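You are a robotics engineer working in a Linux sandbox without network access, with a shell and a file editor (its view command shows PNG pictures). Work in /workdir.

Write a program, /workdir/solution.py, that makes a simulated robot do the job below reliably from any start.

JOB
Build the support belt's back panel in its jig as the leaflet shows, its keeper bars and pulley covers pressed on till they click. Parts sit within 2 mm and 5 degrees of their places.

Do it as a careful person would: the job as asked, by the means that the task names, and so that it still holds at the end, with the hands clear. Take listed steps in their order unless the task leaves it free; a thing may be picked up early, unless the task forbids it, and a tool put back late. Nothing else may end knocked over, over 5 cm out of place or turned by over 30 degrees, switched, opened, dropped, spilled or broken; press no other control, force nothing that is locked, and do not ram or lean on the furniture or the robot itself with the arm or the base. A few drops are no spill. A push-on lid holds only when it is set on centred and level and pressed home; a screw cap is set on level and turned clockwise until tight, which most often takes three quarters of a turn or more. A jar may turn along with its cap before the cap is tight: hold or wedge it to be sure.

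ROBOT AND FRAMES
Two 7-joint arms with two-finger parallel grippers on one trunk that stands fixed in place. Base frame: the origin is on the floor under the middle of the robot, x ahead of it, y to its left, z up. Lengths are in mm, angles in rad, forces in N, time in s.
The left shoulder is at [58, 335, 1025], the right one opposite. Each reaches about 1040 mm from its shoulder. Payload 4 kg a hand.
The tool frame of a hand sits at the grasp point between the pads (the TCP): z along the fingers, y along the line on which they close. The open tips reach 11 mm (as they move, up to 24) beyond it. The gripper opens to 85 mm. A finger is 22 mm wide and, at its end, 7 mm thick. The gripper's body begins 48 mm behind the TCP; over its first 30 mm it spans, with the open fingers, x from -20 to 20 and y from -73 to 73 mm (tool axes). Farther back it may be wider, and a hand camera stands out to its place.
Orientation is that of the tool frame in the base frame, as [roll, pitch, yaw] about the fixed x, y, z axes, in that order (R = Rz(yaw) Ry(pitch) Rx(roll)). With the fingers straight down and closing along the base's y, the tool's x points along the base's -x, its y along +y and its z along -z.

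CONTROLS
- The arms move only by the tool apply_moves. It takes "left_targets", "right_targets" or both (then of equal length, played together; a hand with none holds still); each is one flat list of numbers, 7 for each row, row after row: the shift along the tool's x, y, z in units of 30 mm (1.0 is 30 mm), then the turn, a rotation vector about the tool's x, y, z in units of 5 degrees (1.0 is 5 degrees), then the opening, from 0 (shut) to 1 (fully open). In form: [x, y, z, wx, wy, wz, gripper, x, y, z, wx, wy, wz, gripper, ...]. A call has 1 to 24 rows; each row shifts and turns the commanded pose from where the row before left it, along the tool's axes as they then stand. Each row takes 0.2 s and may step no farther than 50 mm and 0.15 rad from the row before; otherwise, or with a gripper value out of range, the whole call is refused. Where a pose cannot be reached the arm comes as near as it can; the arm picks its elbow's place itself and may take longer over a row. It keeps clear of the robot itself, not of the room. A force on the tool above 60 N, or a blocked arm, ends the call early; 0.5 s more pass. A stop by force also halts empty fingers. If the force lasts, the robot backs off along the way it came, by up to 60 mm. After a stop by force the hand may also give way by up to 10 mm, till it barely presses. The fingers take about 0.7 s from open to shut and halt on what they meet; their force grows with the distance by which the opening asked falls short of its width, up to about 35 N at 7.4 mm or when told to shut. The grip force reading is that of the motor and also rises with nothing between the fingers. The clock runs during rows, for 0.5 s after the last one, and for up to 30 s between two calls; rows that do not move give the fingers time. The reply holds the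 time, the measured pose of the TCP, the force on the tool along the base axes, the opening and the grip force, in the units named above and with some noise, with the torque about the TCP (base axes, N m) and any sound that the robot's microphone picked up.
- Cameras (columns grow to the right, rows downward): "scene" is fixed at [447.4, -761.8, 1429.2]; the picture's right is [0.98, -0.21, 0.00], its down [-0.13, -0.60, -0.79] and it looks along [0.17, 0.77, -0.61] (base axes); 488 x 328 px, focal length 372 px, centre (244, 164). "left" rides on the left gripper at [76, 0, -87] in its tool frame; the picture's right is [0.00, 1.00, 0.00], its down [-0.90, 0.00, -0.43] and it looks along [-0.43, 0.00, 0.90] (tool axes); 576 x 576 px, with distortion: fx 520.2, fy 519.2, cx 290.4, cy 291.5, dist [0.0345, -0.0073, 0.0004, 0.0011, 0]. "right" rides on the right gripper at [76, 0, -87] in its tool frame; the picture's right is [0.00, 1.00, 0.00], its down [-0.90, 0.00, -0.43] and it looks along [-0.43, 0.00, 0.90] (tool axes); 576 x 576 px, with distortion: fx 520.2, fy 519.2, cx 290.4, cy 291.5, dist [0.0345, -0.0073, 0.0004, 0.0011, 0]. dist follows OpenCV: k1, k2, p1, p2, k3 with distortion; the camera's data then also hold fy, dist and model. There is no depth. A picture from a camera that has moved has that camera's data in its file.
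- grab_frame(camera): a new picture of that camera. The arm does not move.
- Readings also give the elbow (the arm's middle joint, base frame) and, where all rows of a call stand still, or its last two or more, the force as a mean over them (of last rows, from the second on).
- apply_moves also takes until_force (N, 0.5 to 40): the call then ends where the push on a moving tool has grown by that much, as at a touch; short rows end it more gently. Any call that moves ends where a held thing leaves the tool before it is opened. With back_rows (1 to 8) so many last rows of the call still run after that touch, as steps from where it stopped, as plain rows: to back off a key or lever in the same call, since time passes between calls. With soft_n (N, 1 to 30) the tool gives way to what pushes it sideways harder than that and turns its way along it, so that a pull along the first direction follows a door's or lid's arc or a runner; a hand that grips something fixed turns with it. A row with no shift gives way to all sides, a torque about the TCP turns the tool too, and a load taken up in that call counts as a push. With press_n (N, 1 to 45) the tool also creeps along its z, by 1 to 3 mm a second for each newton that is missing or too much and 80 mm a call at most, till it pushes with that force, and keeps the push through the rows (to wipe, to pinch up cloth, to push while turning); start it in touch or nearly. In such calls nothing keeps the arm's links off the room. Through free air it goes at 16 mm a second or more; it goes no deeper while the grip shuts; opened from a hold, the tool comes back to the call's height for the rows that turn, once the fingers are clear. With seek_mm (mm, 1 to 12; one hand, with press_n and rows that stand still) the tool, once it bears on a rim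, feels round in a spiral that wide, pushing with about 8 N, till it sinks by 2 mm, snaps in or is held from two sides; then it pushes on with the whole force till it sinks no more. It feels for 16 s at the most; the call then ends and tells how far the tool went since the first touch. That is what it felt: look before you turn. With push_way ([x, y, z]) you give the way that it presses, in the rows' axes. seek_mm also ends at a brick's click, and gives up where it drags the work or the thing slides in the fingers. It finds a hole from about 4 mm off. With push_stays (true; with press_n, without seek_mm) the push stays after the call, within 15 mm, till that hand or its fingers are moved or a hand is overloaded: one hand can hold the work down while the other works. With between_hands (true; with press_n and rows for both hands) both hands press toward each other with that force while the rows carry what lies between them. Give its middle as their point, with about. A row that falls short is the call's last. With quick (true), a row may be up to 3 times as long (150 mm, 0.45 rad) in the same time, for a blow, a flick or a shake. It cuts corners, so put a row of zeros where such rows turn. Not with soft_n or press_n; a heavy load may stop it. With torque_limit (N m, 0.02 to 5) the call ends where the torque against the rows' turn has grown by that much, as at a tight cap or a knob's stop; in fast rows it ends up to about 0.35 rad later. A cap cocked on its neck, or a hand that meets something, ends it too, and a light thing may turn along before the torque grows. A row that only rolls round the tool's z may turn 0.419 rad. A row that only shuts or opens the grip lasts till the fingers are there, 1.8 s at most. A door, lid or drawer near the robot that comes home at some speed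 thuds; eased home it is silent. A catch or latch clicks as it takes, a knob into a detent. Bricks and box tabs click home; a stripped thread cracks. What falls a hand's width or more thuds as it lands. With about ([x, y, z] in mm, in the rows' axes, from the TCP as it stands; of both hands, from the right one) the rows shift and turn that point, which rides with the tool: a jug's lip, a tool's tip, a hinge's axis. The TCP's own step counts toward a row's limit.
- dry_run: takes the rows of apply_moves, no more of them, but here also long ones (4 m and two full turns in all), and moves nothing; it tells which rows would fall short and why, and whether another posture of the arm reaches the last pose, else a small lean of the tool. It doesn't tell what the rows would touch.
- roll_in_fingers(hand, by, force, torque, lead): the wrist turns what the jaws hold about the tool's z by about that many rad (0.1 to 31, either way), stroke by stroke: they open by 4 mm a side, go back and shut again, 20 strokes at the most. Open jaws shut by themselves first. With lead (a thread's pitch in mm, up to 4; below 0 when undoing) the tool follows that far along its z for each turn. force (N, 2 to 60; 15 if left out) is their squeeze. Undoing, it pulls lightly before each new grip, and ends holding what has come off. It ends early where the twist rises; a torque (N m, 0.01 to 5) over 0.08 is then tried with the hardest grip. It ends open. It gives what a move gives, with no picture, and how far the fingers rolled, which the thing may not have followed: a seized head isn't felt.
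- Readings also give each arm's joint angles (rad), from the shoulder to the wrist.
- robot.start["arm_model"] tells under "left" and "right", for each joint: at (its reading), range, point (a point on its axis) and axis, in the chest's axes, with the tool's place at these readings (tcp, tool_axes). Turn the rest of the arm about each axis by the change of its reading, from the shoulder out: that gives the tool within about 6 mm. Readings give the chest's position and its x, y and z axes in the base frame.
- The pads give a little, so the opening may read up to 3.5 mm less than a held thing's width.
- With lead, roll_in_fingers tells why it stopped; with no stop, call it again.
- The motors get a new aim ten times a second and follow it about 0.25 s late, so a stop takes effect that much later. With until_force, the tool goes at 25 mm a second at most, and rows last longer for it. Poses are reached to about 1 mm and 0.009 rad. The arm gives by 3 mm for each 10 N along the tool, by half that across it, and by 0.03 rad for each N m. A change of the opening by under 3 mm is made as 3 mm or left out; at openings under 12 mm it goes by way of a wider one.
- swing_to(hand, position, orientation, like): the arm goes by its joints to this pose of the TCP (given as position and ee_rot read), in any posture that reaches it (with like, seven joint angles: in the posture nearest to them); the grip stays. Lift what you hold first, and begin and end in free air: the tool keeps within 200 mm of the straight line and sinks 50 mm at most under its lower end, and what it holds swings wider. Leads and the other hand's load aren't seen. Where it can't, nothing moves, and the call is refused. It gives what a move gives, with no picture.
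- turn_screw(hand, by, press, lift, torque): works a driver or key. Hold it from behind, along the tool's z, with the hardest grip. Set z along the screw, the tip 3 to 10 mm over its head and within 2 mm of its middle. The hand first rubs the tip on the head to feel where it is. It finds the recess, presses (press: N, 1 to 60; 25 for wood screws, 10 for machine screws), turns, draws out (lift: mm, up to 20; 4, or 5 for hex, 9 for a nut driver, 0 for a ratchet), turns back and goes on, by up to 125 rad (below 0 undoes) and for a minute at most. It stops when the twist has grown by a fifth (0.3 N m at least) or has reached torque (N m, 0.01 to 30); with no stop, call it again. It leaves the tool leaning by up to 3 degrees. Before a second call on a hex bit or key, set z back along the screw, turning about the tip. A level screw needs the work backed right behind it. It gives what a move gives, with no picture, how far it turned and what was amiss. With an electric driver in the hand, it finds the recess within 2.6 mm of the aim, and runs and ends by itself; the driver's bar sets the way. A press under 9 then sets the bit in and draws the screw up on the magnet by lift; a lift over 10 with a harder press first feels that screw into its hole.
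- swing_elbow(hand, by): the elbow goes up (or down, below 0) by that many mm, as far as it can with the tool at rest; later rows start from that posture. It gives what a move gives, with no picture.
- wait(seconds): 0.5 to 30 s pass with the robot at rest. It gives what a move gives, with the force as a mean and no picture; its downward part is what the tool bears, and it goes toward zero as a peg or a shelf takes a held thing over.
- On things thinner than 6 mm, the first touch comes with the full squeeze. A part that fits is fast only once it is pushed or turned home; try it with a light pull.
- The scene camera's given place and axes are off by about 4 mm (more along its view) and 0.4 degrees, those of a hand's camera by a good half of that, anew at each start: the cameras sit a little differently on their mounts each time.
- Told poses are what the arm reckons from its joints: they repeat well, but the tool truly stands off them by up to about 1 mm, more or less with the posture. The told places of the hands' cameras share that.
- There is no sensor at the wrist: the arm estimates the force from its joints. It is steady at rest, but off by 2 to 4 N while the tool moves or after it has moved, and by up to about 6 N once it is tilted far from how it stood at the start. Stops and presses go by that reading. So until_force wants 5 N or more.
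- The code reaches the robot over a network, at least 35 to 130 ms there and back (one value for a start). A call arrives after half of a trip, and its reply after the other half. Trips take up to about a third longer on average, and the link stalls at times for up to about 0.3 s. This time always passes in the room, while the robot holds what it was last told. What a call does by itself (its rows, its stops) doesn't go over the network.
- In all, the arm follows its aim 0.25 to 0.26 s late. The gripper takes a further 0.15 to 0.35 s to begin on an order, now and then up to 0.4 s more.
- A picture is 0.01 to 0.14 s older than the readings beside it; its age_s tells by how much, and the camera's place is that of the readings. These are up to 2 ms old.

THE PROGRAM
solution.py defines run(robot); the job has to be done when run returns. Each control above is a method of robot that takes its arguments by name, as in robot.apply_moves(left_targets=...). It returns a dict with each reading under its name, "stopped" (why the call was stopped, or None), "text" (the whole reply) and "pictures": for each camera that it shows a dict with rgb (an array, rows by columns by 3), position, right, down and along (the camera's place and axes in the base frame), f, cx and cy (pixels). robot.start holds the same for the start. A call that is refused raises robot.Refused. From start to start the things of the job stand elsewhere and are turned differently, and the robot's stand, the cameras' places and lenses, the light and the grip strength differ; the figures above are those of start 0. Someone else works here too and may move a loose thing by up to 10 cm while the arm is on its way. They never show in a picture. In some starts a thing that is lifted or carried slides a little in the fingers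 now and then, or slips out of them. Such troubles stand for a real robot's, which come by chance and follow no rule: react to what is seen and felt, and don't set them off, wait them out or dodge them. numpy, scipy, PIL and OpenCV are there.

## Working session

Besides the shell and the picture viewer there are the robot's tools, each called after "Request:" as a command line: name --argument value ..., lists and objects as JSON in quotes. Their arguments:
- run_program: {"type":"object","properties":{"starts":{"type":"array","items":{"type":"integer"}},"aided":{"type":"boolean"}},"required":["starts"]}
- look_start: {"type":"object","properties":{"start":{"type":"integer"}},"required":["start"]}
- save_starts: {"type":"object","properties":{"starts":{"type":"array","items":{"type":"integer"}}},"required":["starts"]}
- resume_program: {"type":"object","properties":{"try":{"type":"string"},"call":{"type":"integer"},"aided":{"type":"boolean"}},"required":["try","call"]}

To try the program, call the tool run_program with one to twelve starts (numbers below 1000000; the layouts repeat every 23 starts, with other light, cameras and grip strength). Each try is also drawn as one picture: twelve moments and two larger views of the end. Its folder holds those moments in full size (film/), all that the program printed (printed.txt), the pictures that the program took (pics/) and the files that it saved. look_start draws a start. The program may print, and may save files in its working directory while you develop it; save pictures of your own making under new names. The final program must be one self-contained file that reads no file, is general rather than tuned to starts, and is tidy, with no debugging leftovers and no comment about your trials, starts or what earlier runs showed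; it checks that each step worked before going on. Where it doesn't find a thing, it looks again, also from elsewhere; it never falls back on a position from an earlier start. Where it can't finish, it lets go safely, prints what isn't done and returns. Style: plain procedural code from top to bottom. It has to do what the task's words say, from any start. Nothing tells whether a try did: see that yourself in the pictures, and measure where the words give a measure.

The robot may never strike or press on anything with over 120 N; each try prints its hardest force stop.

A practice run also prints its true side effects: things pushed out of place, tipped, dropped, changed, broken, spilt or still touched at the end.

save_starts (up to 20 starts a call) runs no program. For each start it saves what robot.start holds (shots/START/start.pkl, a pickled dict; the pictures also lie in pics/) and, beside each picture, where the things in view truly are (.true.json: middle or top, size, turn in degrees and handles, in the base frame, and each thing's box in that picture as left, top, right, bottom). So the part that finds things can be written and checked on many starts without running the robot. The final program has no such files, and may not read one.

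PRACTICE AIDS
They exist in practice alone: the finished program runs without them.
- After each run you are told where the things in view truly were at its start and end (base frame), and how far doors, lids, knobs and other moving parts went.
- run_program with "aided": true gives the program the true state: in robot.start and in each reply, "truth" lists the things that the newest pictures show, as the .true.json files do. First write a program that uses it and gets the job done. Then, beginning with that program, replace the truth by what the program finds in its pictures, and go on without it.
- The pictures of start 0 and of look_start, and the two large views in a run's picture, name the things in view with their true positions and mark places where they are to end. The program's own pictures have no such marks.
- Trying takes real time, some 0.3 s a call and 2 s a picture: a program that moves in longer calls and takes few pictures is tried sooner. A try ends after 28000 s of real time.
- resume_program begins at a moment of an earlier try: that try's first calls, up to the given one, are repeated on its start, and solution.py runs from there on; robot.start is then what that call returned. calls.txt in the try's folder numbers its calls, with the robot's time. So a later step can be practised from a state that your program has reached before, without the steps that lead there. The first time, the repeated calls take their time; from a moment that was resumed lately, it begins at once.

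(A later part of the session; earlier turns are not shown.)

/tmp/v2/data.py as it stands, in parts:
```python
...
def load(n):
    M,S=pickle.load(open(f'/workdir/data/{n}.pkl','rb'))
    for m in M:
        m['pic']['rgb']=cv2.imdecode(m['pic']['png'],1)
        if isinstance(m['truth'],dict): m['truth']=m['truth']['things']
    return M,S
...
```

```bash
cd /workdir && ls shots | head -60 | tr '\n' ' '; python3 -c "
import pickle,numpy as np,glob,os
np.set_printoptions(precision=2,suppress=True,linewidth=220)
for s in sorted(int(x) for x in os.listdir('shots') if x.isdigit()):
    d=pickle.load(open(f'shots/{s}/start.pkl','rb'))
    print(s,s%23,np.array(d['left_joint angles']),np.round(d['left_position']),np.array(d['right_joint angles']),np.round(d['right_position']))
print(d['arm_model'])
"; for r in runs/023_start*; do python3 -c "
import pickle,numpy as np,sys
np.set_printoptions(precision=2,suppress=True,linewidth=220)
t=pickle.load(open('$r/trace.pkl','rb'))
print('$r',t[0][1],t[0][3],t[1][1],t[1][3])
"; done
```

```text
0 1 10 11 12 13 14 15 16 17 18 19 2 20 21 22 23 24 25 3 4 5 6 7 8 9 0 0 [-0.32  0.38 -0.73  1.48  0.26  1.37  2.72] [ 482.  251. 1046.] [ 0.1   0.34 -0.57  1.37  0.18  1.48  2.48] [ 442. -127. 1086.]
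1 1 [-0.54  0.39 -1.    1.42  0.33  1.51  2.7 ] [ 468.  275. 1090.] [-0.37  0.57 -1.01  1.51  0.49  1.33  2.46] [ 496. -220. 1001.]
2 2 [ 0.08  0.32 -0.52  1.47  0.16  1.4   2.53] [ 437.  143. 1064.] [-0.43  0.54 -1.12  1.39  0.48  1.5   2.48] [ 493. -229. 1061.]
3 3 [-0.14  0.46 -0.66  1.41  0.28  1.36  2.61] [ 505.  201. 1030.] [-0.41  0.56 -1.11  1.4   0.49  1.48  2.46] [ 496. -222. 1050.]
4 4 [ 0.01  0.49 -0.56  1.31  0.26  1.41  2.59] [ 517.  168. 1041.] [-0.24  0.57 -0.87  1.49  0.44  1.3   2.46] [ 506. -196.  990.]
5 5 [ 2.34 -0.8   1.4   1.6   0.79  1.67  2.23] [ 462.  286. 1048.] [-0.35  0.42  0.48  1.39 -0.2   1.38 -2.31] [ 436. -620. 1037.]
6 6 [ 0.02  0.58 -0.68  1.28  0.36  1.41  2.47] [ 526.  135. 1020.] [-0.67  0.7  -1.43  1.62  0.7   1.44  2.32] [ 470. -272. 1005.]
7 7 [-0.46  0.64 -1.24  1.47  0.6   1.46  2.36] [ 496.  224. 1025.] [-0.36  0.5  -0.95  1.45  0.41  1.4   2.54] [ 495. -226. 1035.]
8 8 [ 0.08  0.33 -0.53  1.5   0.17  1.36  2.52] [ 438.  140. 1052.] [-0.61  0.77 -1.2   1.39  0.71  1.46  2.57] [ 551. -328.  989.]
9 9 [-0.09  0.19 -0.53  1.55  0.1   1.42  2.7 ] [ 413.  203. 1084.] [-0.2   0.29 -0.8   1.5   0.21  1.44  2.54] [ 425. -177. 1082.]
10 10 [-0.71  0.56 -1.29  1.61  0.54  1.39  2.5 ] [ 462.  286. 1024.] [-0.05  0.34 -0.7   1.48  0.22  1.4   2.47] [ 436. -146. 1062.]
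11 11 [-0.16  0.24 -0.68  1.51  0.15  1.45  2.62] [ 419.  190. 1085.] [-0.01  0.32 -0.66  1.39  0.19  1.49  2.5 ] [ 436. -146. 1093.]
12 12 [-0.1   0.49 -0.66  1.38  0.3   1.37  2.58] [ 510.  186. 1028.] [-0.52  0.59 -1.18  1.55  0.56  1.37  2.43] [ 485. -244. 1009.]
13 13 [-0.08  0.3  -0.68  1.51  0.19  1.4   2.53] [ 430.  164. 1067.] [-0.59  0.58 -1.3   1.48  0.56  1.5   2.44] [ 478. -258. 1051.]
14 14 [ 0.07  0.23 -0.42  1.49  0.09  1.44  2.65] [ 424.  177. 1086.] [-0.38  0.52 -1.03  1.39  0.44  1.47  2.5 ] [ 496. -223. 1055.]
15 15 [ 0.14  0.4  -0.58  1.42  0.22  1.39  2.42] [ 447.  104. 1048.] [-0.81  0.69 -1.55  1.64  0.69  1.5   2.36] [ 451. -303. 1028.]
16 16 [-0.19  0.54 -0.83  1.4   0.4   1.37  2.49] [ 510.  186. 1018.] [-0.21  0.56 -0.84  1.46  0.42  1.3   2.47] [ 509. -189.  993.]
17 17 [-0.37  0.45 -0.8   1.6   0.33  1.24  2.64] [482. 251. 996.] [-0.05  0.56 -0.71  1.34  0.36  1.37  2.49] [ 520. -156. 1015.]
18 18 [ 0.14  0.35 -0.54  1.36  0.18  1.48  2.48] [ 444.  118. 1081.] [-0.69  0.68 -1.45  1.59  0.68  1.47  2.34] [ 468. -276. 1020.]
19 19 [-0.02  0.24 -0.54  1.47  0.12  1.46  2.62] [ 425.  175. 1090.] [-0.19  0.31 -0.81  1.52  0.22  1.41  2.51] [ 426. -172. 1069.]
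20 20 [-0.66  0.56 -1.26  1.61  0.54  1.38  2.48] [ 467.  278. 1017.] [-0.04  0.34 -0.69  1.52  0.22  1.36  2.48] [ 435. -149. 1048.]
21 21 [-0.14  0.32 -0.45  1.47  0.14  1.38  2.83] [ 480.  254. 1057.] [ 0.2   0.34 -0.46  1.35  0.15  1.48  2.5 ] [ 445. -116. 1086.]
22 22 [ 0.09  0.57 -0.52  1.35  0.28  1.29  2.52] [527. 133. 984.] [ 0.51  0.55  0.94  1.43 -0.45  1.38 -2.69] [ 541. -357. 1010.]
23 0 [-0.52  0.52 -1.05  1.61  0.47  1.28  2.53] [477. 260. 996.] [-0.5   0.39 -1.24  1.52  0.37  1.49  2.4 ] [ 416. -195. 1084.]
24 1 [-0.2   0.49 -0.74  1.48  0.34  1.3   2.57] [ 503.  206. 1007.] [-0.23  0.57 -0.9   1.44  0.45  1.34  2.45] [ 510. -188. 1003.]
25 2 [ 0.21  0.32 -0.39  1.37  0.12  1.48  2.54] [ 442.  127. 1088.] [-0.65  0.57 -1.36  1.47  0.56  1.54  2.46] [ 471. -271. 1067.]
{'left': {'at': [0.21136, 0.31573, -0.39218, 1.37061, 0.11956, 1.47794, 2.54486], 'range': [[-3.05433, 3.05433], [-2.19911, 2.19911], [-3.05433, 3.05433], [0.03491, 2.53073], [-3.05433, 3.05433], [-2.04204, 2.04204], [-3.05433, 3.05433]], 'point': [[60.0, 330.0, -128.4], [61.1, 335.3, 0.0], [126.3, 327.8, 200.0], [186.7, 308.8, 400.7], [354.8, 186.8, 382.3], [442.0, 127.4, 372.5], [442.0, 127.2, 205.0]], 'axis': [[0.0, 0.0, -1.0], [0.2098, 0.9777, 0.0], [0.3036, -0.0652, 0.9506], [0.5492, 0.8272, -0.1187], [0.8234, -0.5599, -0.0922], [0.5623, 0.8269, 0.0001], [0.0005, -0.0002, -1.0]], 'slides': [False, False, False, False, False, False, False], 'tcp': [442.0, 127.2, 63.0], 'tool_axes': [[-1.0, 0.0004, -0.0005], [0.0004, 1.0, -0.0002], [0.0005, -0.0002, -1.0]]}, 'right': {'at': [-0.65101, 0.57264, -1.3556, 1.46555, 0.55728, 1.54409, 2.45882], 'range': [[-3.05433, 3.05433], [-2.19911, 2.19911], [-3.05433, 3.05433], [0.03491, 2.53073], [-3.05433, 3.05433], [-2.04204, 2.04204], [-3.05433, 3.05433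]], 'point': [[60.0, -330.0, -128.4], [56.7, -334.3, 0.0], [143.6, -408.4, 176.8], [230.9, -473.3, 357.0], [389.3, -337.7, 354.8], [471.4, -270.8, 352.0], [471.2, -270.6, 184.5]], 'axis': [[0.0, 0.0, 1.0], [0.606, 0.7955, 0.0], [-0.4311, 0.3284, -0.8404], [-0.5237, 0.6674, 0.5294], [-0.776, -0.6301, 0.0267], [-0.6303, 0.7763, 0.0008], [0.0005, -0.0006, 1.0]], 'slides': [False, False, False, False, False, False, False], 'tcp': [471.2, -270.5, 42.5], 'tool_axes': [[-1.0, 0.0008, 0.0005], [0.0008, 1.0, 0.0006], [-0.0005, 0.0006, -1.0]]}}
runs/023_start1 left [-0.5   0.27 -0.21  1.88 -0.14  0.59  0.42] right [-0.53  0.27 -0.25  1.89 -0.11  0.58  0.39]
runs/023_start10 left [-0.67  0.28 -0.42  1.88 -0.01  0.58  0.29] right [-0.32  0.25  0.02  1.89 -0.27  0.6   0.54]
runs/023_start11 left [-0.31  0.25  0.03  1.9  -0.27  0.59  0.54] right [-0.29  0.25  0.06  1.9  -0.28  0.6   0.55]
runs/023_start5 left [ 2.05 -0.35  2.23  1.92  0.29  0.59  0.06] right [-0.59  0.27 -0.32  1.88 -0.07  0.58  0.35]
runs/023_start6 left [-0.34  0.26  0.    1.89 -0.26  0.6   0.53] right [-0.81  0.32 -0.61  1.88  0.12  0.58  0.18]
runs/023_start7 left [-0.7   0.29 -0.46  1.88  0.01  0.58  0.28] right [-0.5   0.26 -0.2   1.89 -0.16  0.58  0.43]
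runs/023_start8 left [-0.21  0.25  0.16  1.9  -0.34  0.6   0.59] right [-0.72  0.29 -0.49  1.88  0.04  0.58  0.26]
runs/023_start9 left [-0.22  0.25  0.14  1.9  -0.32  0.6   0.58] right [-0.38  0.26 -0.05  1.89 -0.24  0.59  0.51]
```

```bash
cd /workdir && cat src/d_find.py src/e_plan.py
```

```text
# ---------------------------------------------------------------- finding things

LEVEL = 0.01                       # a spread in degrees that keeps a fit level
BENCH_MIDDLE = np.array([720.0, 0.0, 740.0])       # where the search for the jig begins


def upright(frame):
    """The same level pose, with x pointing away from the robot."""
    return pose(frame[:3, 3], turn("z", wrapped(bearing(frame[:3, 0]), 180)))


def middle(kind, frame):
    return apply(frame, (0, 0, SIZE[kind][2] / 2))


def blot_held(view):
    """Hides what the hand holds from the search for other things."""
    held = state[view["hand"]]["held"]
    view = dict(view, clear=view["clear"].copy())
    if held:
        length, width, height = SIZE[held["kind"]]
        corners = box_corners((-length / 2 - 3, length / 2 + 3), (-width / 2 - 2, width / 2 + 2), (0, height))
        blot(view, view["clear"], apply(view["tool"] @ held["pose"], corners))
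    return view


def find_jig(hand, around, heights):
    """Searches the bench for the jig from above, from one place after another."""
    for aside in ((0, 0), (-80, 160), (-80, -160), (60, 0), (-80, 320 * SIDE[hand])):
        move(hand, viewpoint(hand, around + (*aside, 0), 450))
        view = blot_held(look(hand))
        found = [propose(view, SHAPE["jig"], pose((0, 0, height)), 1)[0] for height in heights]
        guess, score = max(found, key=lambda entry: entry[1])
        jig, support = fit(SHAPE["jig"], guess, [view], (10, 10, 20, LEVEL, LEVEL, 3))
        if score > 0.5 and support > 0.5:
            return upright(jig), view
    raise Setback("the jig was not found")


def shell_in(views, spread=2.0):
    """The pose of the shell, which has play in the jig, or None if it is not where it was."""
    arm = state[views[0]["hand"]]
    views = [blot_held(view) for view in views]
    for view in views:
        for kind, seat in state["done"]:
            for body in bodies_of(kind):
                blot(view, view["clear"], apply(arm["jig"] @ seat, body * (1.02, 1.15, 1)))
    guess = upright(pose((*arm["jig"][:2, 3], arm["table"]), arm["jig"][:3, :3]))
    jig, support = fit(SHAPE["jig"], guess, views, (spread, spread, 0.6, 0.1, 0.1, spread / 2), (6 * spread, 4 * spread, 5, 3))
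    shell, shell_support = fit(SHAPE["shell"], jig, views, (1, 1, 0.5, 0.1, 0.1, 0.5), (5, 3, 2.5, 2))
    if max(support, shell_support) < 0.5:
        return None
    arm["jig"] = shell
    return shell


def refind_jig(hand):
    arm = state[hand]
    arm["jig"] = find_jig(hand, arm["jig"][:3, 3], [arm["table"]])[0]
    arm["jig"][2, 3] = arm["table"]


def coloured_right(kind, view, frame):
    """Whether a part's upper face has the colour of its kind; a stay's is told by its tips."""
    length, width, _ = SIZE[kind]
    spots = [(a * length * (0.44 if kind in STAYS else 0.3), b * width * 0.15, 3 if kind in STAYS else 8.5)
             for a in (-1.08, -0.92, 0.92, 1.08) for b in (-1, 1)]
    if tilt(frame) > 60:
        spots = [(x, np.sign(frame[2, 1]) * width / 2, z / 2) for x, _, z in spots]
    pixels = project(view, apply(frame, spots))[None]
    colours = lookup(view["image"], pixels)[0][lookup(view["clear"], pixels, outside=0)[0] > 0]
    if not len(colours):
        return False
    colour = np.median(colours, axis=0)
    hue = colour / max(colour.mean(), 1)
    if kind in ("wide stay", "pulley"):
        return np.ptp(hue) < 0.3 and colour.mean() > 100
    return hue @ {"narrow stay": YELLOW, "keeper bar": PURPLE, "cover": TEAL}[kind] > (0.12 if kind == "keeper bar" else 0.22)


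def lying(kind, level, on_side):
    """How a part rests on a level, and the headings that look different."""
    _, width, height = SIZE[kind]
    if on_side:
        return pose((0, height / 2, level + width / 2), turn("x", 90)), (0, 360)
    return pose((0, 0, level)), (0, 1) if kind == "pulley" else (-90, 90)


def is_mounted(hand, kind, frame):
    for done_kind, seat in state["done"]:
        offset = apply(inverse(state[hand]["jig"] @ seat), middle(kind, frame))
        if (done_kind == kind or kind in STAYS and done_kind in STAYS) and np.hypot(offset[0] / 4, offset[1]) < 9:
            return True
    return False


def survey(hand, target):
    """Looks down on the bench and notes the board and the loose parts there; returns those that show."""
    arm = state[hand]
    move(hand, viewpoint(hand, target, 520, 0), gap=FULL_GAP)
    if arm["joints"][5] < 0:
        park(hand)
        move(hand, viewpoint(hand, target, 520, 0))
    view = look(hand)
    for side in (1, -1):
        blot(view, view["clear"], apply(arm["jig"], box_corners((side * 84, side * 108), (-84, 84), (10, 16))))
    found = []
    for kind in KINDS[hand]:
        for on_side in (False, True) if kind != "pulley" else (False,):
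            resting, headings = lying(kind, arm["table"] + (4 if on_side else 8), on_side)
            for guess, score in propose(view, shape_of(kind, resting), resting, 8 if kind == "pulley" else 5, headings):
                frame, support = fit(shape_of(kind, guess), guess, [view], (3, 3, 2, 3, 1, 3), (4, 3, 2))
                if score > 0.55 and coloured_right(kind, view, frame) and not is_mounted(hand, kind, frame):
                    found.append({"kind": kind, "pose": frame, "score": (score + support) / 2 - 0.1 * on_side})
    things = []
    for thing in sorted(found, key=lambda entry: -entry["score"]):
        if thing["score"] > 0.5 and not any(overlap(thing, other) for other in things):
            things.append(thing)
    guess, score = propose(view, SHAPE[BOARD[hand]], pose((0, 0, arm["table"])), 1, near=target, within=150)[0]
    if score > 0.6 and np.linalg.norm((guess - arm["jig"])[:2, 3]) > 190:
        arm["board"] = fit(SHAPE[BOARD[hand]], guess, [view], (5, 5, 0.3, LEVEL, LEVEL, 2))[0]
    unseen = [thing for thing in arm["things"] if not any(overlap(thing, other) for other in things)
              and not lookup(view["clear"], project(view, apply(thing["pose"], SHAPE[thing["kind"]][:, AT]))[None], 0).all()]
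    arm["things"] = things + unseen
    return things


def overlap(thing, other):
    """Whether two sightings lie along each other so closely that they are of one thing."""
    length, width, _ = SIZE[other["kind"]]
    offset = middle(thing["kind"], thing["pose"]) - middle(other["kind"], other["pose"])
    along, across, _ = np.abs(offset @ turn("z", bearing(other["pose"][:3, 0])))
    parallel = other["kind"] == "pulley" or abs(thing["pose"][:3, 0] @ other["pose"][:3, 0]) > 0.9
    return parallel and along < 0.7 * length and across < width / 2 + 7


def two_views(hand, kind, frame):
    """Two close views of a part, from either side of it."""
    target = middle(kind, frame)
    across = bearing(frame[:3, 0]) if kind != "pulley" else outward(hand, target)
    views = []
    for sign in (1, -1):
        aside = sign * 40 * turn("z", across)[:, 1]
        move(hand, viewpoint(hand, target + aside, 200 + SIZE[kind][0] / 4), gap=FULL_GAP)
        views.append(look(hand))
    return views


def measure(views, kind, rough, within=14.0):
    """The exact pose of a part that is roughly known, tilted or not, and how well it fits."""
    length, _, height = SIZE[kind]
    on_side = tilt(rough) > 60
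    table, near = state[views[0]["hand"]]["table"], middle(kind, rough)
    heading = bearing(rough[:3, 0]) + 180 * (on_side and rough[2, 1] < 0)
    found = []
    for level in table + np.array([0, 8, 16, 26]):
        resting, headings = lying(kind, level, on_side)
        headings = headings if kind == "pulley" else (heading - 9, heading + 9)
        found += propose(views[0], shape_of(kind, resting), resting, 1, headings, near, within)
    pitch = np.degrees(np.arcsin(min(13 / length, 0.55)))
    tilts = [(0, 0)] + [(roll, slope) for roll in (0, 32, -32) for slope in (0, pitch, -pitch) if roll or slope]
    centre = pose((0, 0, height / 2))
    changes = ([pose((along, 0, 0)) for along in (0, 4, -4, 8, -8)] if on_side else
               [centre @ pose(rotation=turn("xy", angles)) @ inverse(centre) for angles in tilts])
    fits = []
    for rank, (guess, _) in enumerate(sorted(found, key=lambda entry: -entry[1])):
        for change in changes if rank < 2 else changes[:1]:
            start = guess @ change
            fits.append(fit(shape_of(kind, start), start, views, (4, 4, 5, 2 if on_side else 15, 15, 5)))
            if fits[-1][1] > 0.82:
                return fits[-1]
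    frame, support = max(fits, key=lambda entry: entry[1])
    return frame, support + 0.15 * (on_side and kind in STAYS)


def settled(hand, kind, frame):
    """A part that is seen to lie flat on the table or on a board lies exactly so."""
    length, _, height = SIZE[kind]
    for level in state[hand]["table"] + np.array([0.0, 8.0]):
        if tilt(frame) < 4 and abs(frame[2, 0]) * length < 2 and abs(frame[2, 3] - level) < 3:
            return pose((*apply(frame, (0, 0, height))[:2], level), turn("z", bearing(frame[:3, 0])))
    return frame


def inspect(hand, part):
    """Measures a part and its neighbours from close by; tells whether it really is there."""
    arm = state[hand]
    views = two_views(hand, part["kind"], part["pose"])
    frame, support = measure(views, part["kind"], part["pose"])
    if support < 0.58 or not -4 < middle(part["kind"], frame)[2] - arm["table"] < 50:
        return False
    part["pose"] = settled(hand, part["kind"], frame)
    for thing in arm["things"]:
        reach = 60 + (SIZE[thing["kind"]][0] + SIZE[part["kind"]][0]) / 4
        if thing is not part and np.linalg.norm((thing["pose"] - frame)[:2, 3]) < reach:
            better, support = measure(views, thing["kind"], thing["pose"], 8.0)
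            if support > 0.65:
                thing["pose"] = better
    if "board" in arm:
        board, support = fit(SHAPE[BOARD[hand]], arm["board"], views, (1.5, 1.5, 0.3, LEVEL, LEVEL, 0.5), (6, 4, 3))
        if support > 0.6:
            arm["board"] = board
    return coloured_right(part["kind"], views[0], frame) or coloured_right(part["kind"], views[1], frame)


# ---------------------------------------------------------------- planning grips

MAP_CORNER = np.array([380.0, -700.0])
MAP_SIZE = (720, 1400)             # cells of 1 mm
CARRY = 50.0                       # the height over the table at which parts are carried


def height_map(hand, but=None):
    """How high the bench is at each place: table, board, jig, what is mounted, loose things, leaflet."""
    arm = state[hand]
    heights = np.full(MAP_SIZE, arm["table"], np.float32)
    placed = [("jig", arm["jig"])] + [(kind, arm["jig"] @ seat) for kind, seat in state["done"]]
    placed += [(thing["kind"], thing["pose"]) for thing in arm["things"] if thing is not but]
    if "board" in arm:
        placed.append((BOARD[hand], arm["board"]))
    bodies = [apply(frame, body) for kind, frame in placed for body in bodies_of(kind)]
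    x, y, z = arm["jig"][:3, 3]
    bodies += [box_corners((x + 112 + back, 1100), (y - 290, y + 290), (z + 2.2 * back + 10,)) for back in range(0, 130, 5)]
    for body in sorted(bodies, key=lambda corners: corners[:, 2].max()):
        hull = cv2.convexHull(np.round(8 * (body[:, :2] - MAP_CORNER)[:, ::-1]).astype(np.int32))
        cv2.fillConvexPoly(heights, hull, float(body[:, 2].max()), shift=3)
    return cv2.dilate(heights, np.ones((3, 3), np.uint8))


def heights_at(heights, points):
    cells = np.clip(np.round(points[..., :2] - MAP_CORNER).astype(int), 0, np.array(MAP_SIZE) - 1)
    return heights[cells[..., 0], cells[..., 1]]


def clearance(heights, points):
    return np.min(points[:, 2] - heights_at(heights, points))


@functools.lru_cache(maxsize=None)
def hand_points(*gaps):
    """Points on the outside of the hand in the tool frame, with the fingers at each of the gaps."""
    points = [(x, y, z) for x, y, z in box_corners((-20, 0, 20), (-68, -45, 45, 68), (-55,))]
    points += [(x, y, z) for x, y, z in box_corners((-45, 0, 45), (-45, 0, 45), (-110, -300))]
    points += [(x, y, z) for x, y, z in box_corners((60, 100), (-25, 25), (-72,))]
    for gap in gaps:
        tip, half = finger_length(gap), gap / 2
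        finger = [(x, half + out, tip) for x in np.linspace(-11, 11, 9) for out in (0, 3.5, PAD_THICKNESS)]
        finger += [(x, half + out, tip - up) for x in (-11, 11) for out in (0, PAD_THICKNESS) for up in range(4, 38, 4)]
        finger += [(x * wide, half + out, tip - up) for x in (-1, 0, 1)
                   for wide, out, up in ((7, 12, 8), (8, 14, 14), (10, 17, 24), (14, 24, 42))]
        points += finger + [(x, -y, z) for x, y, z in finger]
    return np.array(points, float)


def hand_fits(hand, heights, tool, gaps, room=1.0):
    """Whether the hand can stand there, and above there, without touching anything."""
    return (np.linalg.norm(wrist(tool) - SHOULDER[hand]) < REACH and clearance(heights, apply(tool, hand_points(*gaps))) > room
            and reachable(hand, tool) and reachable(hand, shifted(tool, 30 * UP)))


def grip_pose(kind, heading, lean, roll, offset, top, depth, width):
    """A tool pose on a part that lies along x: the pads reach `depth` below its top at `offset`.

    A bar is taken with the pads' low corners; a round pulley needs their middle.
    """
    axes = turn("z", heading) @ turn("x", roll) @ leaning(0, lean)
    tip = finger_length(width)
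    touch = axes @ ((-2.5 if kind == "pulley" else -7) * np.clip(lean / 20, -1, 1), 0, tip)
    lowest = min((axes @ (x, 0, tip))[2] for x in (-PAD_HALF_WIDTH, PAD_HALF_WIDTH))
    aside = turn("z", heading) @ (offset, np.tan(np.radians(roll)) * depth / 2, 0)
    return pose((aside[0] - touch[0], aside[1] - touch[1], top - depth - lowest), axes)


def seat_ways(hand, kind, seat, held, heights):
    """The cheapest way to bring a part so held onto its seat: its cost and its pose in the jig's frame."""
    length, width, height = SIZE[kind]
    front = apply(inverse(state[hand]["mount"]) @ held, (np.sign(held[0, 0]) * length / 2, 0, height / 2))
    if abs(front[1] / front[2]) > 0.5:
        return np.inf, None
    best = np.inf, None
    for roll in (0, 2, 4, 6, 8, 10, 12, 14) if kind == "keeper bar" else (0,):
        for heading in range(0, 360, 15) if kind == "pulley" else (0, 180):
            for sign in (1, -1) if roll else (1,):
                lift = width / 2 * np.sin(np.radians(roll))
                way = seat @ pose((0, 0, lift), turn("z", heading) @ turn("x", sign * roll))
                tool = state[hand]["jig"] @ way @ inverse(held)
                if hand_fits(hand, heights, tool, (width, width + 6), 0.3):
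                    cost = roll / 2.5 + abs(wrapped(bearing(tool[:3, 0]) - outward(hand, tool[:3, 3]))) / 200
                    best = min(best, (cost, way), key=lambda entry: entry[0])
        if best[1] is not None:
            break
    return best


@functools.lru_cache(maxsize=None)
def grip_choices(kind, on_side):
    """The grips that may be tried on a part, cheapest first.

    Each is its cost, the tool's lean along the part, the offset from its middle, the pads' depth, the
    roll about the part, the skew by which the pads turn it as they shut, and their room on each side.
    """
    length, width, height = SIZE[kind]
    reach = 0 if kind == "pulley" or on_side else 16 if kind in STAYS else length / 2 - 16
    offsets = np.arange(-(reach // 8), reach // 8 + 1) * 8
    deepest = 8 if kind in STAYS else 6 if on_side else height - 1.5
    slants = {(sign * roll, 0) for sign in (1, -1) for roll in (0, 4, 8, 13, 18, 24, 30, 36) if roll < 10 or kind not in STAYS}
    slants |= {(0, sign * skew) for sign in (1, -1) for skew in (15, 30, 42) if kind in CLICKS and not on_side}
    return sorted((abs(lean - (5 if on_side else 27)) / 12 + abs(offset) / (length / 6) + less / 1.5
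                   + abs(roll) / 3 + abs(skew) / 10 + (6 - room) / 2, lean, offset, deepest - less, roll, skew, room)
                  for lean in range(-30, 51, 5) for offset in offsets for less in (0, 1.5, 3)
                  for roll, skew in slants for room in (6, 4, 2.5))


def slides_freely(kind, heights, frames):
    """Whether a part can go through these poses without running into anything."""
    length, width, _ = SIZE[kind]
    underside = box_corners(np.linspace(-length / 2, length / 2, 24), np.linspace(-width / 2, width / 2, 5), (0,))
    room = [clearance(heights, apply(frame, underside * (0.7 if kind == "pulley" else 1))) for frame in frames]
    return min(room) > min(room[0], 0) - 2


def plan_grip(hand, kind, frame, seat, heights, worst=np.inf):
    """The best grip on a part. One that cannot serve for mounting it serves to lay it down elsewhere."""
    _, width, height = SIZE[kind]
    on_side, level = tilt(frame) > 60, np.eye(4)
    if on_side:
        up = np.sign(frame[2, 1])
        pinch, height, width = (arch(0) - STRIP / 2, width, STRIP) if kind in STAYS else (height / 2, width, height)
        level = pose((0, -up * height / 2, pinch), turn("x", -90 * up))
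    seat_costs, best = {}, {"cost": worst}
    for cost, lean, offset, depth, roll, skew, room in grip_choices(kind, on_side):
        if cost >= best["cost"]:
            break
        top = arch(offset) + 0.5 if kind in STAYS and not on_side else height
        rolled, skewed = np.radians([abs(roll), abs(skew)])
        gap = round(width * np.cos(rolled) / np.cos(skewed) + depth * np.sin(rolled) + 2 * PAD_HALF_WIDTH * np.tan(skewed) + 2 * room)
        for heading in range(0, 360, 15) if kind == "pulley" else (0, 180):
            pivot = turn("z", heading) @ (offset, 0, 0)
            turns = [pose(pivot - turn("z", by) @ pivot, turn("z", by)) for by in (0, skew / 2, skew)]
            tool = frame @ turns[-1] @ level @ grip_pose(kind, heading, lean, roll, offset, top, depth, width)
            if tool[2, 2] > -0.55 or not hand_fits(hand, heights, tool, (width, gap)):
                continue
            if not hand_fits(hand, heights, shifted(tool, 8 * way_out(tool)), (gap,)):
                continue
            if skew and not slides_freely(kind, heights, [frame @ change for change in turns]):
                continue
            if (lean, offset, depth) not in seat_costs:
                square = inverse(grip_pose(kind, 0, lean, 0, offset, top, depth, width))
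                seat_costs[lean, offset, depth] = seat_ways(hand, kind, seat, square, heights)[0] if lean >= 15 else np.inf
            mounting = np.inf if on_side or abs(roll) > 4 else seat_costs[lean, offset, depth]
            twist = abs(wrapped(bearing(tool[:3, 0]) - outward(hand, tool[:3, 3])))
            total = cost + min(mounting, 7.0) + twist / 200 + abs(tool[2, 1]) * 2
            if total < best["cost"]:
                best = {"cost": total, "tool": tool, "turn": turns[-1], "gap": gap, "width": width, "direct": mounting <= 7.0}
    return best if "tool" in best else None


def plan_drag(hand, part, seat):
    """Where to press on a part that cannot be gripped, and the way to draw it so that it can be."""
    kind, frame = part["kind"], part["pose"]
    _, width, height = SIZE[kind]
    heights, (low, high) = height_map(hand, but=part), bench_corners(hand)
    on_side = tilt(frame) > 60
    top = apply(frame, (0, np.sign(frame[2, 1]) * width / 2, height * 0.7) if on_side else (0, 0, height))
    ahead = outward(hand, top)
    tool = fingertip_pose(hand, top, ahead + wrapped(bearing(frame[:3, 0]) - ahead, 180) * (kind in STAYS))
    for worst, distance, heading in itertools.product((4, 12, 20), (20, 35, 55, 80), range(0, 360, 30)):
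        way = distance * turn("z", heading)[:, 0]
        end = (top + way)[:2]
        if (np.all(end > np.minimum(low + (20, -40), top[:2])) and np.all(end < np.maximum(high + 40, top[:2]))
                and slides_freely(kind, heights, [shifted(frame, way * share) for share in np.linspace(0, 1, 9)])
                and all(hand_fits(hand, heights, shifted(tool, way * share), (0,), -1.0) for share in (0, 0.5, 1))
                and plan_grip(hand, kind, shifted(frame, way * 0.75), seat, heights, worst)):
            return tool, way
    return None


def way_out(tool):
    """The most upward direction along the pads."""
    return unit(UP - tool[2, 1] * tool[:3, 1])


def bench_corners(hand):
    """The lowest and highest x and y of the jig and the hand's board: between them there is table."""
    arm = state[hand]
    known = [apply(arm["jig"], bodies_of("jig")[0])]
    known += [apply(arm["board"], bodies_of(BOARD[hand])[0])] if "board" in arm else []
    return np.vstack(known).min(axis=0)[:2], np.vstack(known).max(axis=0)[:2]


def free_places(hand, kind, heights):
    """Level places on the hand's side, among the jig and the board, with room for a part and the fingers."""
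    arm = state[hand]
    length, width, _ = SIZE[kind]
    low, high = bench_corners(hand)
    spots = np.array(list(itertools.product(np.arange(low[0], arm["jig"][0, 3], 8), np.arange(low[1], high[1], 8))))
    spots = spots[SIDE[hand] * (spots[:, 1] - arm["jig"][1, 3]) > 0]
    around = box_corners(np.linspace(-length / 2 - 4, length / 2 + 4, 24), np.linspace(-width / 2 - 14, width / 2 + 14, 9), (0,))
    places = []
    for heading in range(0, 180, 30):
        points = spots[:, None] + (around @ turn("z", heading).T)[:, :2]
        levels = heights_at(heights, points)
        free = np.all((points > low) & (points < high), axis=(1, 2)) & (np.ptp(levels, axis=1) < 0.5) & (levels[:, 0] < arm["table"] + 9)
        places += [pose((*spot, level), turn("z", heading)) for spot, level in zip(spots[free], levels[free, 0])]
    return places


def plan_rest(hand):
    """A tool pose that lays the held part as flat as it can on a free, level place within easy reach."""
    arm = state[hand]
    kind, held, width = arm["held"]["kind"], arm["held"]["pose"], arm["held"]["width"]
    heights = height_map(hand)
    corners = np.vstack(bodies_of(kind))
    here = (arm["tool"] @ held)[:2, 3]
    places = sorted(free_places(hand, kind, heights), key=lambda place: np.linalg.norm(place[:2, 3] - here) + abs(place[0, 3] - 630))
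    toppling = np.degrees(np.arctan2(SIZE[kind][1], 0.9 * SIZE[kind][2]))
    for most, slant in itertools.product((1, 3, 6, 12), [angle for angle in (0, 10, 20, 27, 33, 40, 46, 52) if angle < toppling - 10]):
        for place, flip, sign in itertools.product(places[::len(places) // 150 + 1], (0, 180), (1, -1) if slant else (1,)):
            frame = place @ pose(rotation=turn("z", flip) @ turn("x", sign * slant))
            tool = shifted(frame @ inverse(held), (place[2, 3] + 0.8 - apply(frame, corners)[:, 2].min()) * UP)
            if tool[2, 2] < -0.45 and reachable(hand, tool, 20):
                drop = max(1.0 - clearance(heights, apply(tool, hand_points(width, width + 10))), 0)
                if drop < most:
                    return shifted(tool, drop * UP)
    raise Setback(f"there is no free place to lay a {kind} down")


def fingertip_pose(hand, point, heading=None):
    """The tool pose at which the lowest edge of the shut fingers is at the point."""
    for lean in range(15, 50, 5):
        axes = leaning(outward(hand, point) if heading is None else heading, lean)
        tool = pose(point - axes @ (-PAD_HALF_WIDTH, 0, finger_length(0)), axes)
        if reachable(hand, tool, 25):
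            break
    return tool
```

```bash
cd /workdir && cat src/f_handle.py src/g_job.py; cat dev/tail.py build.sh
```

```text
# ---------------------------------------------------------------- handling parts

def rise(hand, to=CARRY + 30):
    """Lifts the TCP straight up to a height over the table."""
    arm = state[hand]
    for _ in range(3):
        if arm["tool"][2, 3] < arm["table"] + to - 3:
            move(hand, shifted(arm["aim"], UP * (arm["table"] + to - arm["aim"][2, 3])), step=15)


def press_down(hand, force, rows):
    """Pushes down with so many newtons; the way leans toward the shoulder, as the arm gives outward."""
    arm = state[hand]
    way = -UP - 0.25 * turn("z", outward(hand, arm["aim"][:3, 3]))[:, 0]
    return move(hand, rest=rows, press_n=force, push_way=[float(v) for v in unit(way) @ arm["aim"][:3, :3]])


def feel_height(hand, point):
    """The height at which the shut fingers touch what lies at about that point."""
    arm = state[hand]
    tool = fingertip_pose(hand, point)
    move(hand, shifted(tool, 35 * UP), gap=0)
    move(hand, shifted(tool, 6 * UP), step=15)
    touch = move(hand, shifted(tool, -7 * UP), step=1.5, rest=0, until_force=6)
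    log("touch", apply(arm["tool"], (-PAD_HALF_WIDTH, 0, finger_length(0)))[2] - point[2], arm["force"])  #DEV
    if touch["stopped"]:
        press_down(hand, 8, 3)
        follow_readings(hand, 1.0)
    height = apply(arm["tool"], (-PAD_HALF_WIDTH, 0, finger_length(0)))[2]
    log("pressed", height - point[2], height - 14, arm["force"])  #DEV
    rise(hand)
    if not touch["stopped"]:
        raise Setback("the shell was not felt where it was seen")
    return height


def calibrate(hand):
    """Finds the jig and feels its height; several views of it tell how the camera sits on the hand."""
    arm, side = state[hand], SIDE[hand]
    arm["mount_error"] = np.eye(4)
    move(hand, gap=FULL_GAP)
    jig, view = find_jig(hand, BENCH_MIDDLE, BENCH_MIDDLE[2] + np.arange(-45, 46, 15))
    views, ahead = [view], outward(hand, jig[:3, 3])
    for aside, distance, heading, lean in (((0, 0), 300, 0, 25), ((0, 50), 230, -55, 28), ((0, 0), 260, 0, 50),
                                           ((0, 50), 230, 55, 28), ((-30, 50), 230, 0, 12)):
        target = jig[:3, 3] + (aside[0], side * aside[1], 13)
        move(hand, viewpoint(hand, target, distance, ahead + side * heading, lean))
        views.append(look(hand))
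    jig, support = fit(SHAPE["jig"], jig, views, (10, 10, 20, LEVEL, LEVEL, 3), (14, 10, 7, 5, 4, 3, 2, 2), calibrate=True)
    log("calibrate", hand, jig[:3, 3], support, twist_of(arm["mount_error"]))  #DEV
    if support < 0.72:
        raise Setback("the views of the jig did not agree")
    arm["table"] = jig[2, 3]
    arm["table"] = jig[2, 3] = feel_height(hand, apply(jig, (0, side * 30, 14))) - 14
    arm["jig"] = fit(SHAPE["jig"], jig, views, (2, 2, 0.1, LEVEL, LEVEL, 1), (5, 4, 3, 2, 2), calibrate=True)[0]
    log("calibrate", hand, arm["jig"][:3, 3], twist_of(arm["mount_error"]))  #DEV


def squared(kind, held):
    """A part's pose in the tool frame once the pads have turned it square to them and centred it."""
    centre = middle(kind, held)
    if kind == "pulley":
        held = held @ pose(rotation=turn("z", bearing(held[1, :2]) - 90))
    axes = spin(swing(held[:3, 1], np.array([0, np.sign(held[1, 1]), 0]))) @ held[:3, :3]
    return pose(centre * (1, 0, 1) - axes[:, 2] * SIZE[kind][2] / 2, axes)


def check_hold(hand):
    arm = state[hand]
    if arm["gap"] < arm["held"]["width"] - min(3.5, arm["held"]["width"] * 0.7):
        raise Setback(f"the {arm['held']['kind']} is not between the fingers")


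def take(hand, part, grip):
    """Grips a part, after a last look that it still lies as it did, and lifts it."""
    arm, kind = state[hand], part["kind"]
    out = 8 * way_out(grip["tool"])
    above = shifted(grip["tool"], out + 25 * UP)
    move(hand, above, gap=grip["gap"])
    if not arrived(hand, above):
        move(hand, shifted(arm["aim"], 60 * UP))
        park(hand)
        move(hand, shifted(above, 60 * UP), above)
    if not arrived(hand, above):
        raise Setback(f"the arm does not reach the {kind}")
    frame, support = fit(shape_of(kind, part["pose"]), part["pose"], [look(hand)], (1.5, 1.5, 0.3, 0.5, 0.3, 1), (12, 8, 5, 3))
    change = twist_of(inverse(part["pose"]) @ frame)
    log("hover", change[:3], np.degrees(change[3:]), support)  #DEV
    if support < 0.25 or np.linalg.norm(change[:3]) > 3.5:
        raise Setback(f"the {kind} no longer lies where it did")
    nudge = (frame[:3, 3] - part["pose"][:3, 3]) * (1, 1, 0)
    frame, tool = shifted(part["pose"], nudge), shifted(grip["tool"], nudge)
    move(hand, shifted(tool, out + 6 * UP), step=15, rest=0)
    move(hand, shifted(tool, out), tool, step=3, until_force=7)
    if arm["tool"][2, 3] > tool[2, 3] + 2.5:
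        raise Setback(f"the fingers met something beside the {kind}")
    move(hand, gap=0, rest=3)
    held = inverse(arm["tool"]) @ frame @ grip["turn"]
    arm["held"] = {"kind": kind, "width": grip["width"], "pose": squared(kind, held) if grip["direct"] else held}
    arm["things"] = [thing for thing in arm["things"] if thing is not part]
    log("gripped", arm["gap"], arm["tool"][:3, 3] - tool[:3, 3], arm["force"])  #DEV
    check_hold(hand)
    if arm["gap"] > grip["width"] + 5:
        raise Setback(f"the fingers hold something other than the {kind}")
    lowest = apply(frame, np.vstack(bodies_of(kind)))[:, 2].min()
    move(hand, shifted(arm["aim"], UP * (arm["table"] + CARRY - lowest)), step=10)
    check_hold(hand)


def carry(hand, goal):
    """Carries the held part to a tool pose, turning it and crossing over well short of the leaflet."""
    arm = state[hand]
    bend = [shifted(end, (min(arm["jig"][0, 3] - 20 - end[0, 3], 0), 0, 0)) for end in (arm["aim"], goal)]
    move(hand, *bend, goal, step=25)
    check_hold(hand)
    if not arrived(hand, goal) or abs(arm["joints"][6]) > 2.9:
        log("DETOUR", arm["joints"])  #DEV
        park(hand)
        move(hand, shifted(bend[1], 60 * UP), bend[1], goal, step=25)
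        check_hold(hand)
    if not arrived(hand, goal):
        raise Setback(f"the arm does not reach the place for the {arm['held']['kind']}")


def drag(hand, tool, way):
    """Presses on a part with the shut fingers and draws it along the bench."""
    arm = state[hand]
    move(hand, shifted(tool, 35 * UP), gap=0)
    move(hand, shifted(tool, 9 * UP), step=15, rest=0)
    if move(hand, shifted(tool, -4 * UP), step=1.5, rest=0, until_force=6)["stopped"]:
        move(hand, shifted(arm["aim"], way), step=2.5, press_n=6, push_way=(-UP @ arm["aim"][:3, :3]).tolist())
        follow_readings(hand, 1.0)
    rise(hand)


def let_go(hand, room=6.0):
    """Opens the fingers a little and draws them up and away."""
    arm = state[hand]
    move(hand, gap=max(arm["gap"], 6) + room, rest=3)
    arm["held"] = None
    move(hand, shifted(arm["aim"], 18 * way_out(arm["aim"])), step=6, rest=0)
    rise(hand)


def lay_down(hand):
    """Lays the held part on a free place, from where it can be gripped better; returns that place."""
    arm = state[hand]
    tool = plan_rest(hand)
    place = (tool @ arm["held"]["pose"])[:3, 3]
    log("lay down", place, tilt(tool @ arm["held"]["pose"]))  #DEV
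    carry(hand, shifted(tool, UP * (arm["table"] + CARRY - place[2])))
    move(hand, shifted(tool, 14 * UP), step=15, rest=0)
    move(hand, tool, step=2.5, until_force=6)
    let_go(hand, 9.0)
    return place


def see_held(view):
    """Measures how the part sits in the fingers; tells whether it shows.

    One view tells height and slope only roughly, so these are changed only where the part has plainly slid.
    """
    held = state[view["hand"]]["held"]
    kind, guess = held["kind"], view["tool"] @ held["pose"]
    starts = [guess @ pose((slide, 0, sink), turn("y", slope))
              for slide, sink, slope in itertools.product((0, 4, -4, 9, -9), (0, -3), (0, 7, -7))]
    frame, support = max((fit(SHAPE[kind], start, [view], (3, 0.8, 2, 2, 5, 0.5)) for start in starts), key=lambda entry: entry[1])
    change = inverse(guess) @ frame
    slid = kind != "pulley" and (abs(change[2, 3]) > 3.2 or abs(change[2, 0]) > np.radians(5))
    if not slid:
        frame = fit(SHAPE[kind], guess @ pose((*change[:2, 3], 0)), [view], (2, 0.8, 0.05, LEVEL, LEVEL, 0.4), (4, 3, 2))[0]
    log("held", twist_of(inverse(guess) @ frame)[:3], np.degrees(twist_of(inverse(guess) @ frame)[3:]), support, "loose z %.1f pitch %.1f" % (change[2, 3], -np.degrees(change[2, 0])), "SLID" * bool(slid))  #DEV
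    if support > 0.5:
        held["pose"] = inverse(view["tool"]) @ frame
    return support > 0.5


def aim_at_seat(hand, seat, spread):
    """Looks at the held part and the shell together; returns the tool pose that seats it, or None."""
    arm = state[hand]
    view = look(hand)
    if not see_held(view):
        return None
    before = arm["jig"]  #DEV
    if shell_in([view], spread) is None:
        refind_jig(hand)
        raise Setback("the jig has been moved")
    log("shell", arm["jig"][:3, 3], bearing(arm["jig"][:3, 0]), arm["jig"][:3, 3] - before[:3, 3])  #DEV
    return seating_pose(hand, seat)


def seating_pose(hand, seat):
    arm = state[hand]
    way = seat_ways(hand, arm["held"]["kind"], seat, arm["held"]["pose"], height_map(hand))[1]
    return None if way is None else arm["jig"] @ way @ inverse(arm["held"]["pose"])


def insert(hand, seat):
    """Brings the held part into its slot or onto its posts or pins; False if this grip will not do."""
    arm = state[hand]
    kind = arm["held"]["kind"]
    entry = ENTRY[kind] - seat[2, 3]
    tool = seating_pose(hand, seat)
    if tool is None:
        return False
    carry(hand, shifted(tool, (CARRY - seat[2, 3]) * UP))
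    tool = aim_at_seat(hand, seat, 2.5)
    for attempt in range(8):
        if tool is None:
            break
        move(hand, shifted(tool, (entry + 3) * UP), step=6, until_force=8)
        check_hold(hand)
        tool = aim_at_seat(hand, seat, 1.0)
        if tool is None:
            break
        aside = min(attempt // 2, 2) * 0.35 * turn("z", 137 * attempt)[:, 0]
        move(hand, shifted(tool, aside + (entry + 1.5) * UP), shifted(tool, aside - 0.5 * UP), step=1.5, until_force=6)
        check_hold(hand)
        short = arm["tool"][2, 3] - tool[2, 3]
        log("insert", kind, attempt, "short %.1f" % short, (arm["tool"] - tool)[:2, 3], arm["force"])  #DEV
        if np.linalg.norm((arm["tool"] - tool)[:2, 3]) < 4 and short < (1.2 + 0.45 * attempt if kind in STAYS else entry - 2.8):
            return True
    rise(hand)
    return False


def press_home(hand, kind, seat):
    """Presses on a keeper bar or a cover with the shut fingers until it clicks."""
    arm = state[hand]
    length, _, height = SIZE[kind]
    for along, force in ((0, 22), (0, 34), (0, 45), (0.36, 45), (-0.36, 45), (0, 45)):
        if state["clicked"]:
            break
        tool = fingertip_pose(hand, apply(arm["jig"] @ seat, (along * length if kind != "cover" else along * 30, 0, height)))
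        if np.linalg.norm(tool[:3, 3] - arm["aim"][:3, 3]) > 6:
            rise(hand, 75)
            move(hand, shifted(tool, 22 * UP), gap=0)
            move(hand, shifted(tool, 9 * UP), step=15, rest=0)
            move(hand, shifted(tool, -2 * UP), step=2, rest=0, until_force=6)
        log("press from %.1f" % (arm["tool"][2, 3] - tool[2, 3]), state["clicked"])  #DEV
        if not state["clicked"]:
            press_down(hand, force, 6)
            follow_readings(hand, 1.0)
        log("pressed", along, force, arm["tool"][:3, 3] - tool[:3, 3], arm["force"], state["clicked"])  #DEV
    rise(hand)


def is_seated(hand, kind, seat):
    """Whether a part is seen, from two sides, to sit in its place."""
    arm = state[hand]
    views = two_views(hand, kind, arm["jig"] @ seat)
    if shell_in(views) is None:
        refind_jig(hand)
        views = two_views(hand, kind, arm["jig"] @ seat)
        shell_in(views)
    place = arm["jig"] @ seat
    frame, support = fit(SHAPE[kind], place, views, (2, 2, 3, 5, 3, 2))
    length, width, height = SIZE[kind]
    corners = box_corners((-length / 2, length / 2), (-width / 2, width / 2), (height,))
    if kind == "pulley":
        frame = frame @ pose(rotation=turn("z", bearing(place[:3, 0]) - bearing(frame[:3, 0])))
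    errors = apply(inverse(place) @ frame, corners) - corners
    log("misfit", kind, errors.mean(axis=0), np.abs(errors).max(axis=0), support)  #DEV
    return support > 0.5 and np.abs(errors[:, :2].mean(axis=0)).max() < 1.8 and errors[:, 2].max() < (2.5 if kind in STAYS else 4.5)


# ---------------------------------------------------------------- the work

MOST_GOES = 12                     # at one step


def find_and_plan(hand, kind, seat, first_look):
    """Searches for a loose part of a kind, from one place after another; returns it and a grip on it."""
    arm = state[hand]
    asides = [(-30, 305), (-30, 120), (110, 330), (-160, 330), (-30, 480), (-160, 100), (-30, -80)]
    places = [arm["jig"][:3, 3] + (x, y * SIDE[hand], 8) for x, y in asides]
    for place in ([] if first_look is None else [np.r_[first_look[:2], places[0][2]]]) + places:
        parts = [thing for thing in survey(hand, place) if thing["kind"] == kind]
        log("survey", place, [(t["kind"], t["pose"][:3, 3].round(), round(t["score"], 2)) for t in arm["things"]])  #DEV
        if first_look is None:
            parts.sort(key=lambda part: (part["score"] < 0.62, tilt(part["pose"]) > 60, part["pose"][0, 3]))
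        else:
            parts.sort(key=lambda part: np.linalg.norm(part["pose"][:2, 3] - first_look[:2]))
        for part in parts:
            if not inspect(hand, part):
                log("not confirmed", part["pose"][:3, 3])  #DEV
                continue
            grip = plan_grip(hand, kind, part["pose"], seat, height_map(hand, but=part))
            log("part", part["pose"][:3, 3], bearing(part["pose"][:3, 0]), tilt(part["pose"]), grip and (grip["cost"], grip["direct"], grip["gap"], (inverse(part["pose"]) @ grip["tool"])[:3, 2:].T.ravel()))  #DEV
            if grip:
                return part, grip
            pull = plan_drag(hand, part, seat)
            log("DRAG", pull and pull[1])  #DEV
            if pull:
                return part, {"drag": pull}
    raise Setback(f"no {kind} was found that can be gripped")


def recover(hand):
    """After a setback: lays down what is still held, and lifts the hand clear."""
    arm = state[hand]
    if arm["held"] and abs(arm["gap"] - arm["held"]["width"]) < min(4, 0.7 * arm["held"]["width"]):
        rise(hand)
        try:
            return lay_down(hand)
        except Setback:
            move(hand, shifted(arm["aim"], -80 * UP), step=3, until_force=6)
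    place = arm["tool"][:3, 3]
    let_go(hand)
    return place


def review(hand):
    """Looks over the stays or pulleys that nothing holds down yet; one that is off its seat is to be done again."""
    arm = state[hand]
    clicked = [seat for kind, seat in state["done"] if kind in CLICKS and kind in KINDS[hand]]
    loose = [(kind, seat) for kind, seat in state["done"] if kind in KINDS[hand] and kind not in CLICKS
             and not any(kind in STAYS or abs(seat[1, 3] - lid[1, 3]) < 1 for lid in clicked)]
    if not loose:
        return
    move(hand, viewpoint(hand, arm["jig"][:3, 3], 340, 0), gap=FULL_GAP)
    view = look(hand)
    found = shell_in([view], 3.0) is not None
    for kind, seat in loose:
        place = arm["jig"] @ seat
        frame, support = fit(SHAPE[kind], place, [view], (1.5, 1.5, 0.3, 0.3, 0.3, 0.5), (4, 3, 2))
        log("review", kind, found, (frame - place)[:2, 3], support)  #DEV
        if not (found and support > 0.65 and np.linalg.norm((frame - place)[:2, 3]) < 1.6 or is_seated(hand, kind, seat)):
            print(f"A {kind} has left its seat.")
            log("REDO", kind)  #DEV
            state["done"] = [step for step in state["done"] if step[1] is not seat]


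def mount(hand, kind, seat):
    """One go at putting a part in its place. Where it only gets the part nearer to that, it notes where it lies."""
    arm = state[hand]
    part, grip = find_and_plan(hand, kind, seat, arm.pop("last_seen", None))
    if "drag" in grip:
        drag(hand, *grip["drag"])
        arm["last_seen"] = part["pose"][:3, 3] + grip["drag"][1]
        return
    take(hand, part, grip)
    state["clicked"] = False
    if not (grip["direct"] and insert(hand, seat)):
        arm["last_seen"] = lay_down(hand)
        return
    let_go(hand)
    if kind in CLICKS:
        press_home(hand, kind, seat)
    if is_seated(hand, kind, seat) and (state["clicked"] or kind not in CLICKS):
        state["done"].append((kind, seat))
    else:
        print(f"The {kind} does not sit right; taking it again.")
        arm["last_seen"] = apply(arm["jig"], seat[:3, 3])


def persist(step, hand):
    """Runs a step in which a hand gets its bearings, again after a setback."""
    for _ in range(3):
        try:
            return step(hand)
        except Setback as setback:
            print(f"Trying again: {setback}.")
            log("SETBACK", setback)  #DEV
    raise Setback(f"the {hand} hand could not get its bearings")


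def steps_left():
    return [(kind, seat) for kind, seat in STEPS if not any(seat is other for _, other in state["done"])]


def build():
    """Works through the leaflet's steps in their order, with several goes at each."""
    for hand in SIDE:
        park(hand)
    persist(calibrate, "right")
    park("right")
    persist(calibrate, "left")
    working, most_done, goes = "left", 0, 0
    while steps_left():
        kind, seat = steps_left()[0]
        hand = "left" if kind in KINDS["left"] else "right"
        if hand != working:
            park(working)
            working = hand
            persist(refind_jig, hand)
        goes = 1 if len(state["done"]) > most_done else goes + 1
        most_done = max(most_done, len(state["done"]))
        if goes > MOST_GOES:
            raise Setback(f"a {kind} could not be mounted")
        if goes == 1: log("=====", kind, seat[:3, 3])  #DEV
        try:
            if kind in CLICKS or goes > 2:
                review(hand)
            mount(hand, *steps_left()[0])
        except Setback as setback:
            print(f"Trying again: {setback}.")
            log("SETBACK", setback)  #DEV
            state[hand]["last_seen"] = recover(hand)


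def run(robot):
    wake(robot)
    try:
        build()
    except (Setback, robot.Refused) as reason:
        print(f"Stopping: {reason}.")
    for hand in SIDE:
        state[hand]["aim"] = state[hand]["tool"].copy()
        if state[hand]["held"]:
            recover(hand)
        park(hand)
    missing = [kind for kind, _ in steps_left()]
    print("Not mounted: " + ", ".join(missing) + "." if missing else "The back panel is built.")


# DEV ONLY
import pickle, traceback
np.set_printoptions(precision=2, suppress=True, linewidth=250)
LOG, META, TRACE = [], [], []
def fmt(a):
    if isinstance(a, (float, np.floating)): return "%.2f" % a
    if isinstance(a, (list, tuple)): return "(" + " ".join(fmt(v) for v in a) + ")"
    return str(a)
def log(*a): LOG.append("%6.1f #%d " % (state.get("clock") or 0, len(META)) + " ".join(fmt(v) for v in a))
_make_view = make_view
def make_view(hand, picture):
    p = dict(picture); p["png"] = cv2.imencode(".png", p.pop("rgb"))[1]
    a = state[hand]
    META.append(dict(hand=hand, pic=p, tool=a["tool"], gap=a["gap"], held=a["held"] and dict(a["held"]), jig=a.get("jig"), table=a.get("table"),
                     posture=a.get("posture"), mount=a["mount"], mount_error=a["mount_error"], done=len(state["done"]), things=[dict(t) for t in a["things"]], board=a.get("board")))
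    return _make_view(hand, picture)
_run = run
def run(robot):
    try: _run(robot)
    except Exception: LOG.append(traceback.format_exc()); print(traceback.format_exc()[-400:])
    open("log.txt", "w").write("\n".join(LOG) + "\n")
    pickle.dump(META, open("meta.pkl", "wb")); pickle.dump(TRACE, open("trace.pkl", "wb"))
#!/bin/bash
cd /workdir
if [ "$1" = final ]; then cat src/*.py | grep -v '#DEV$' > solution.py; else cat src/*.py dev/tail.py > solution.py; fi
python -m py_compile solution.py && wc -l solution.py
```

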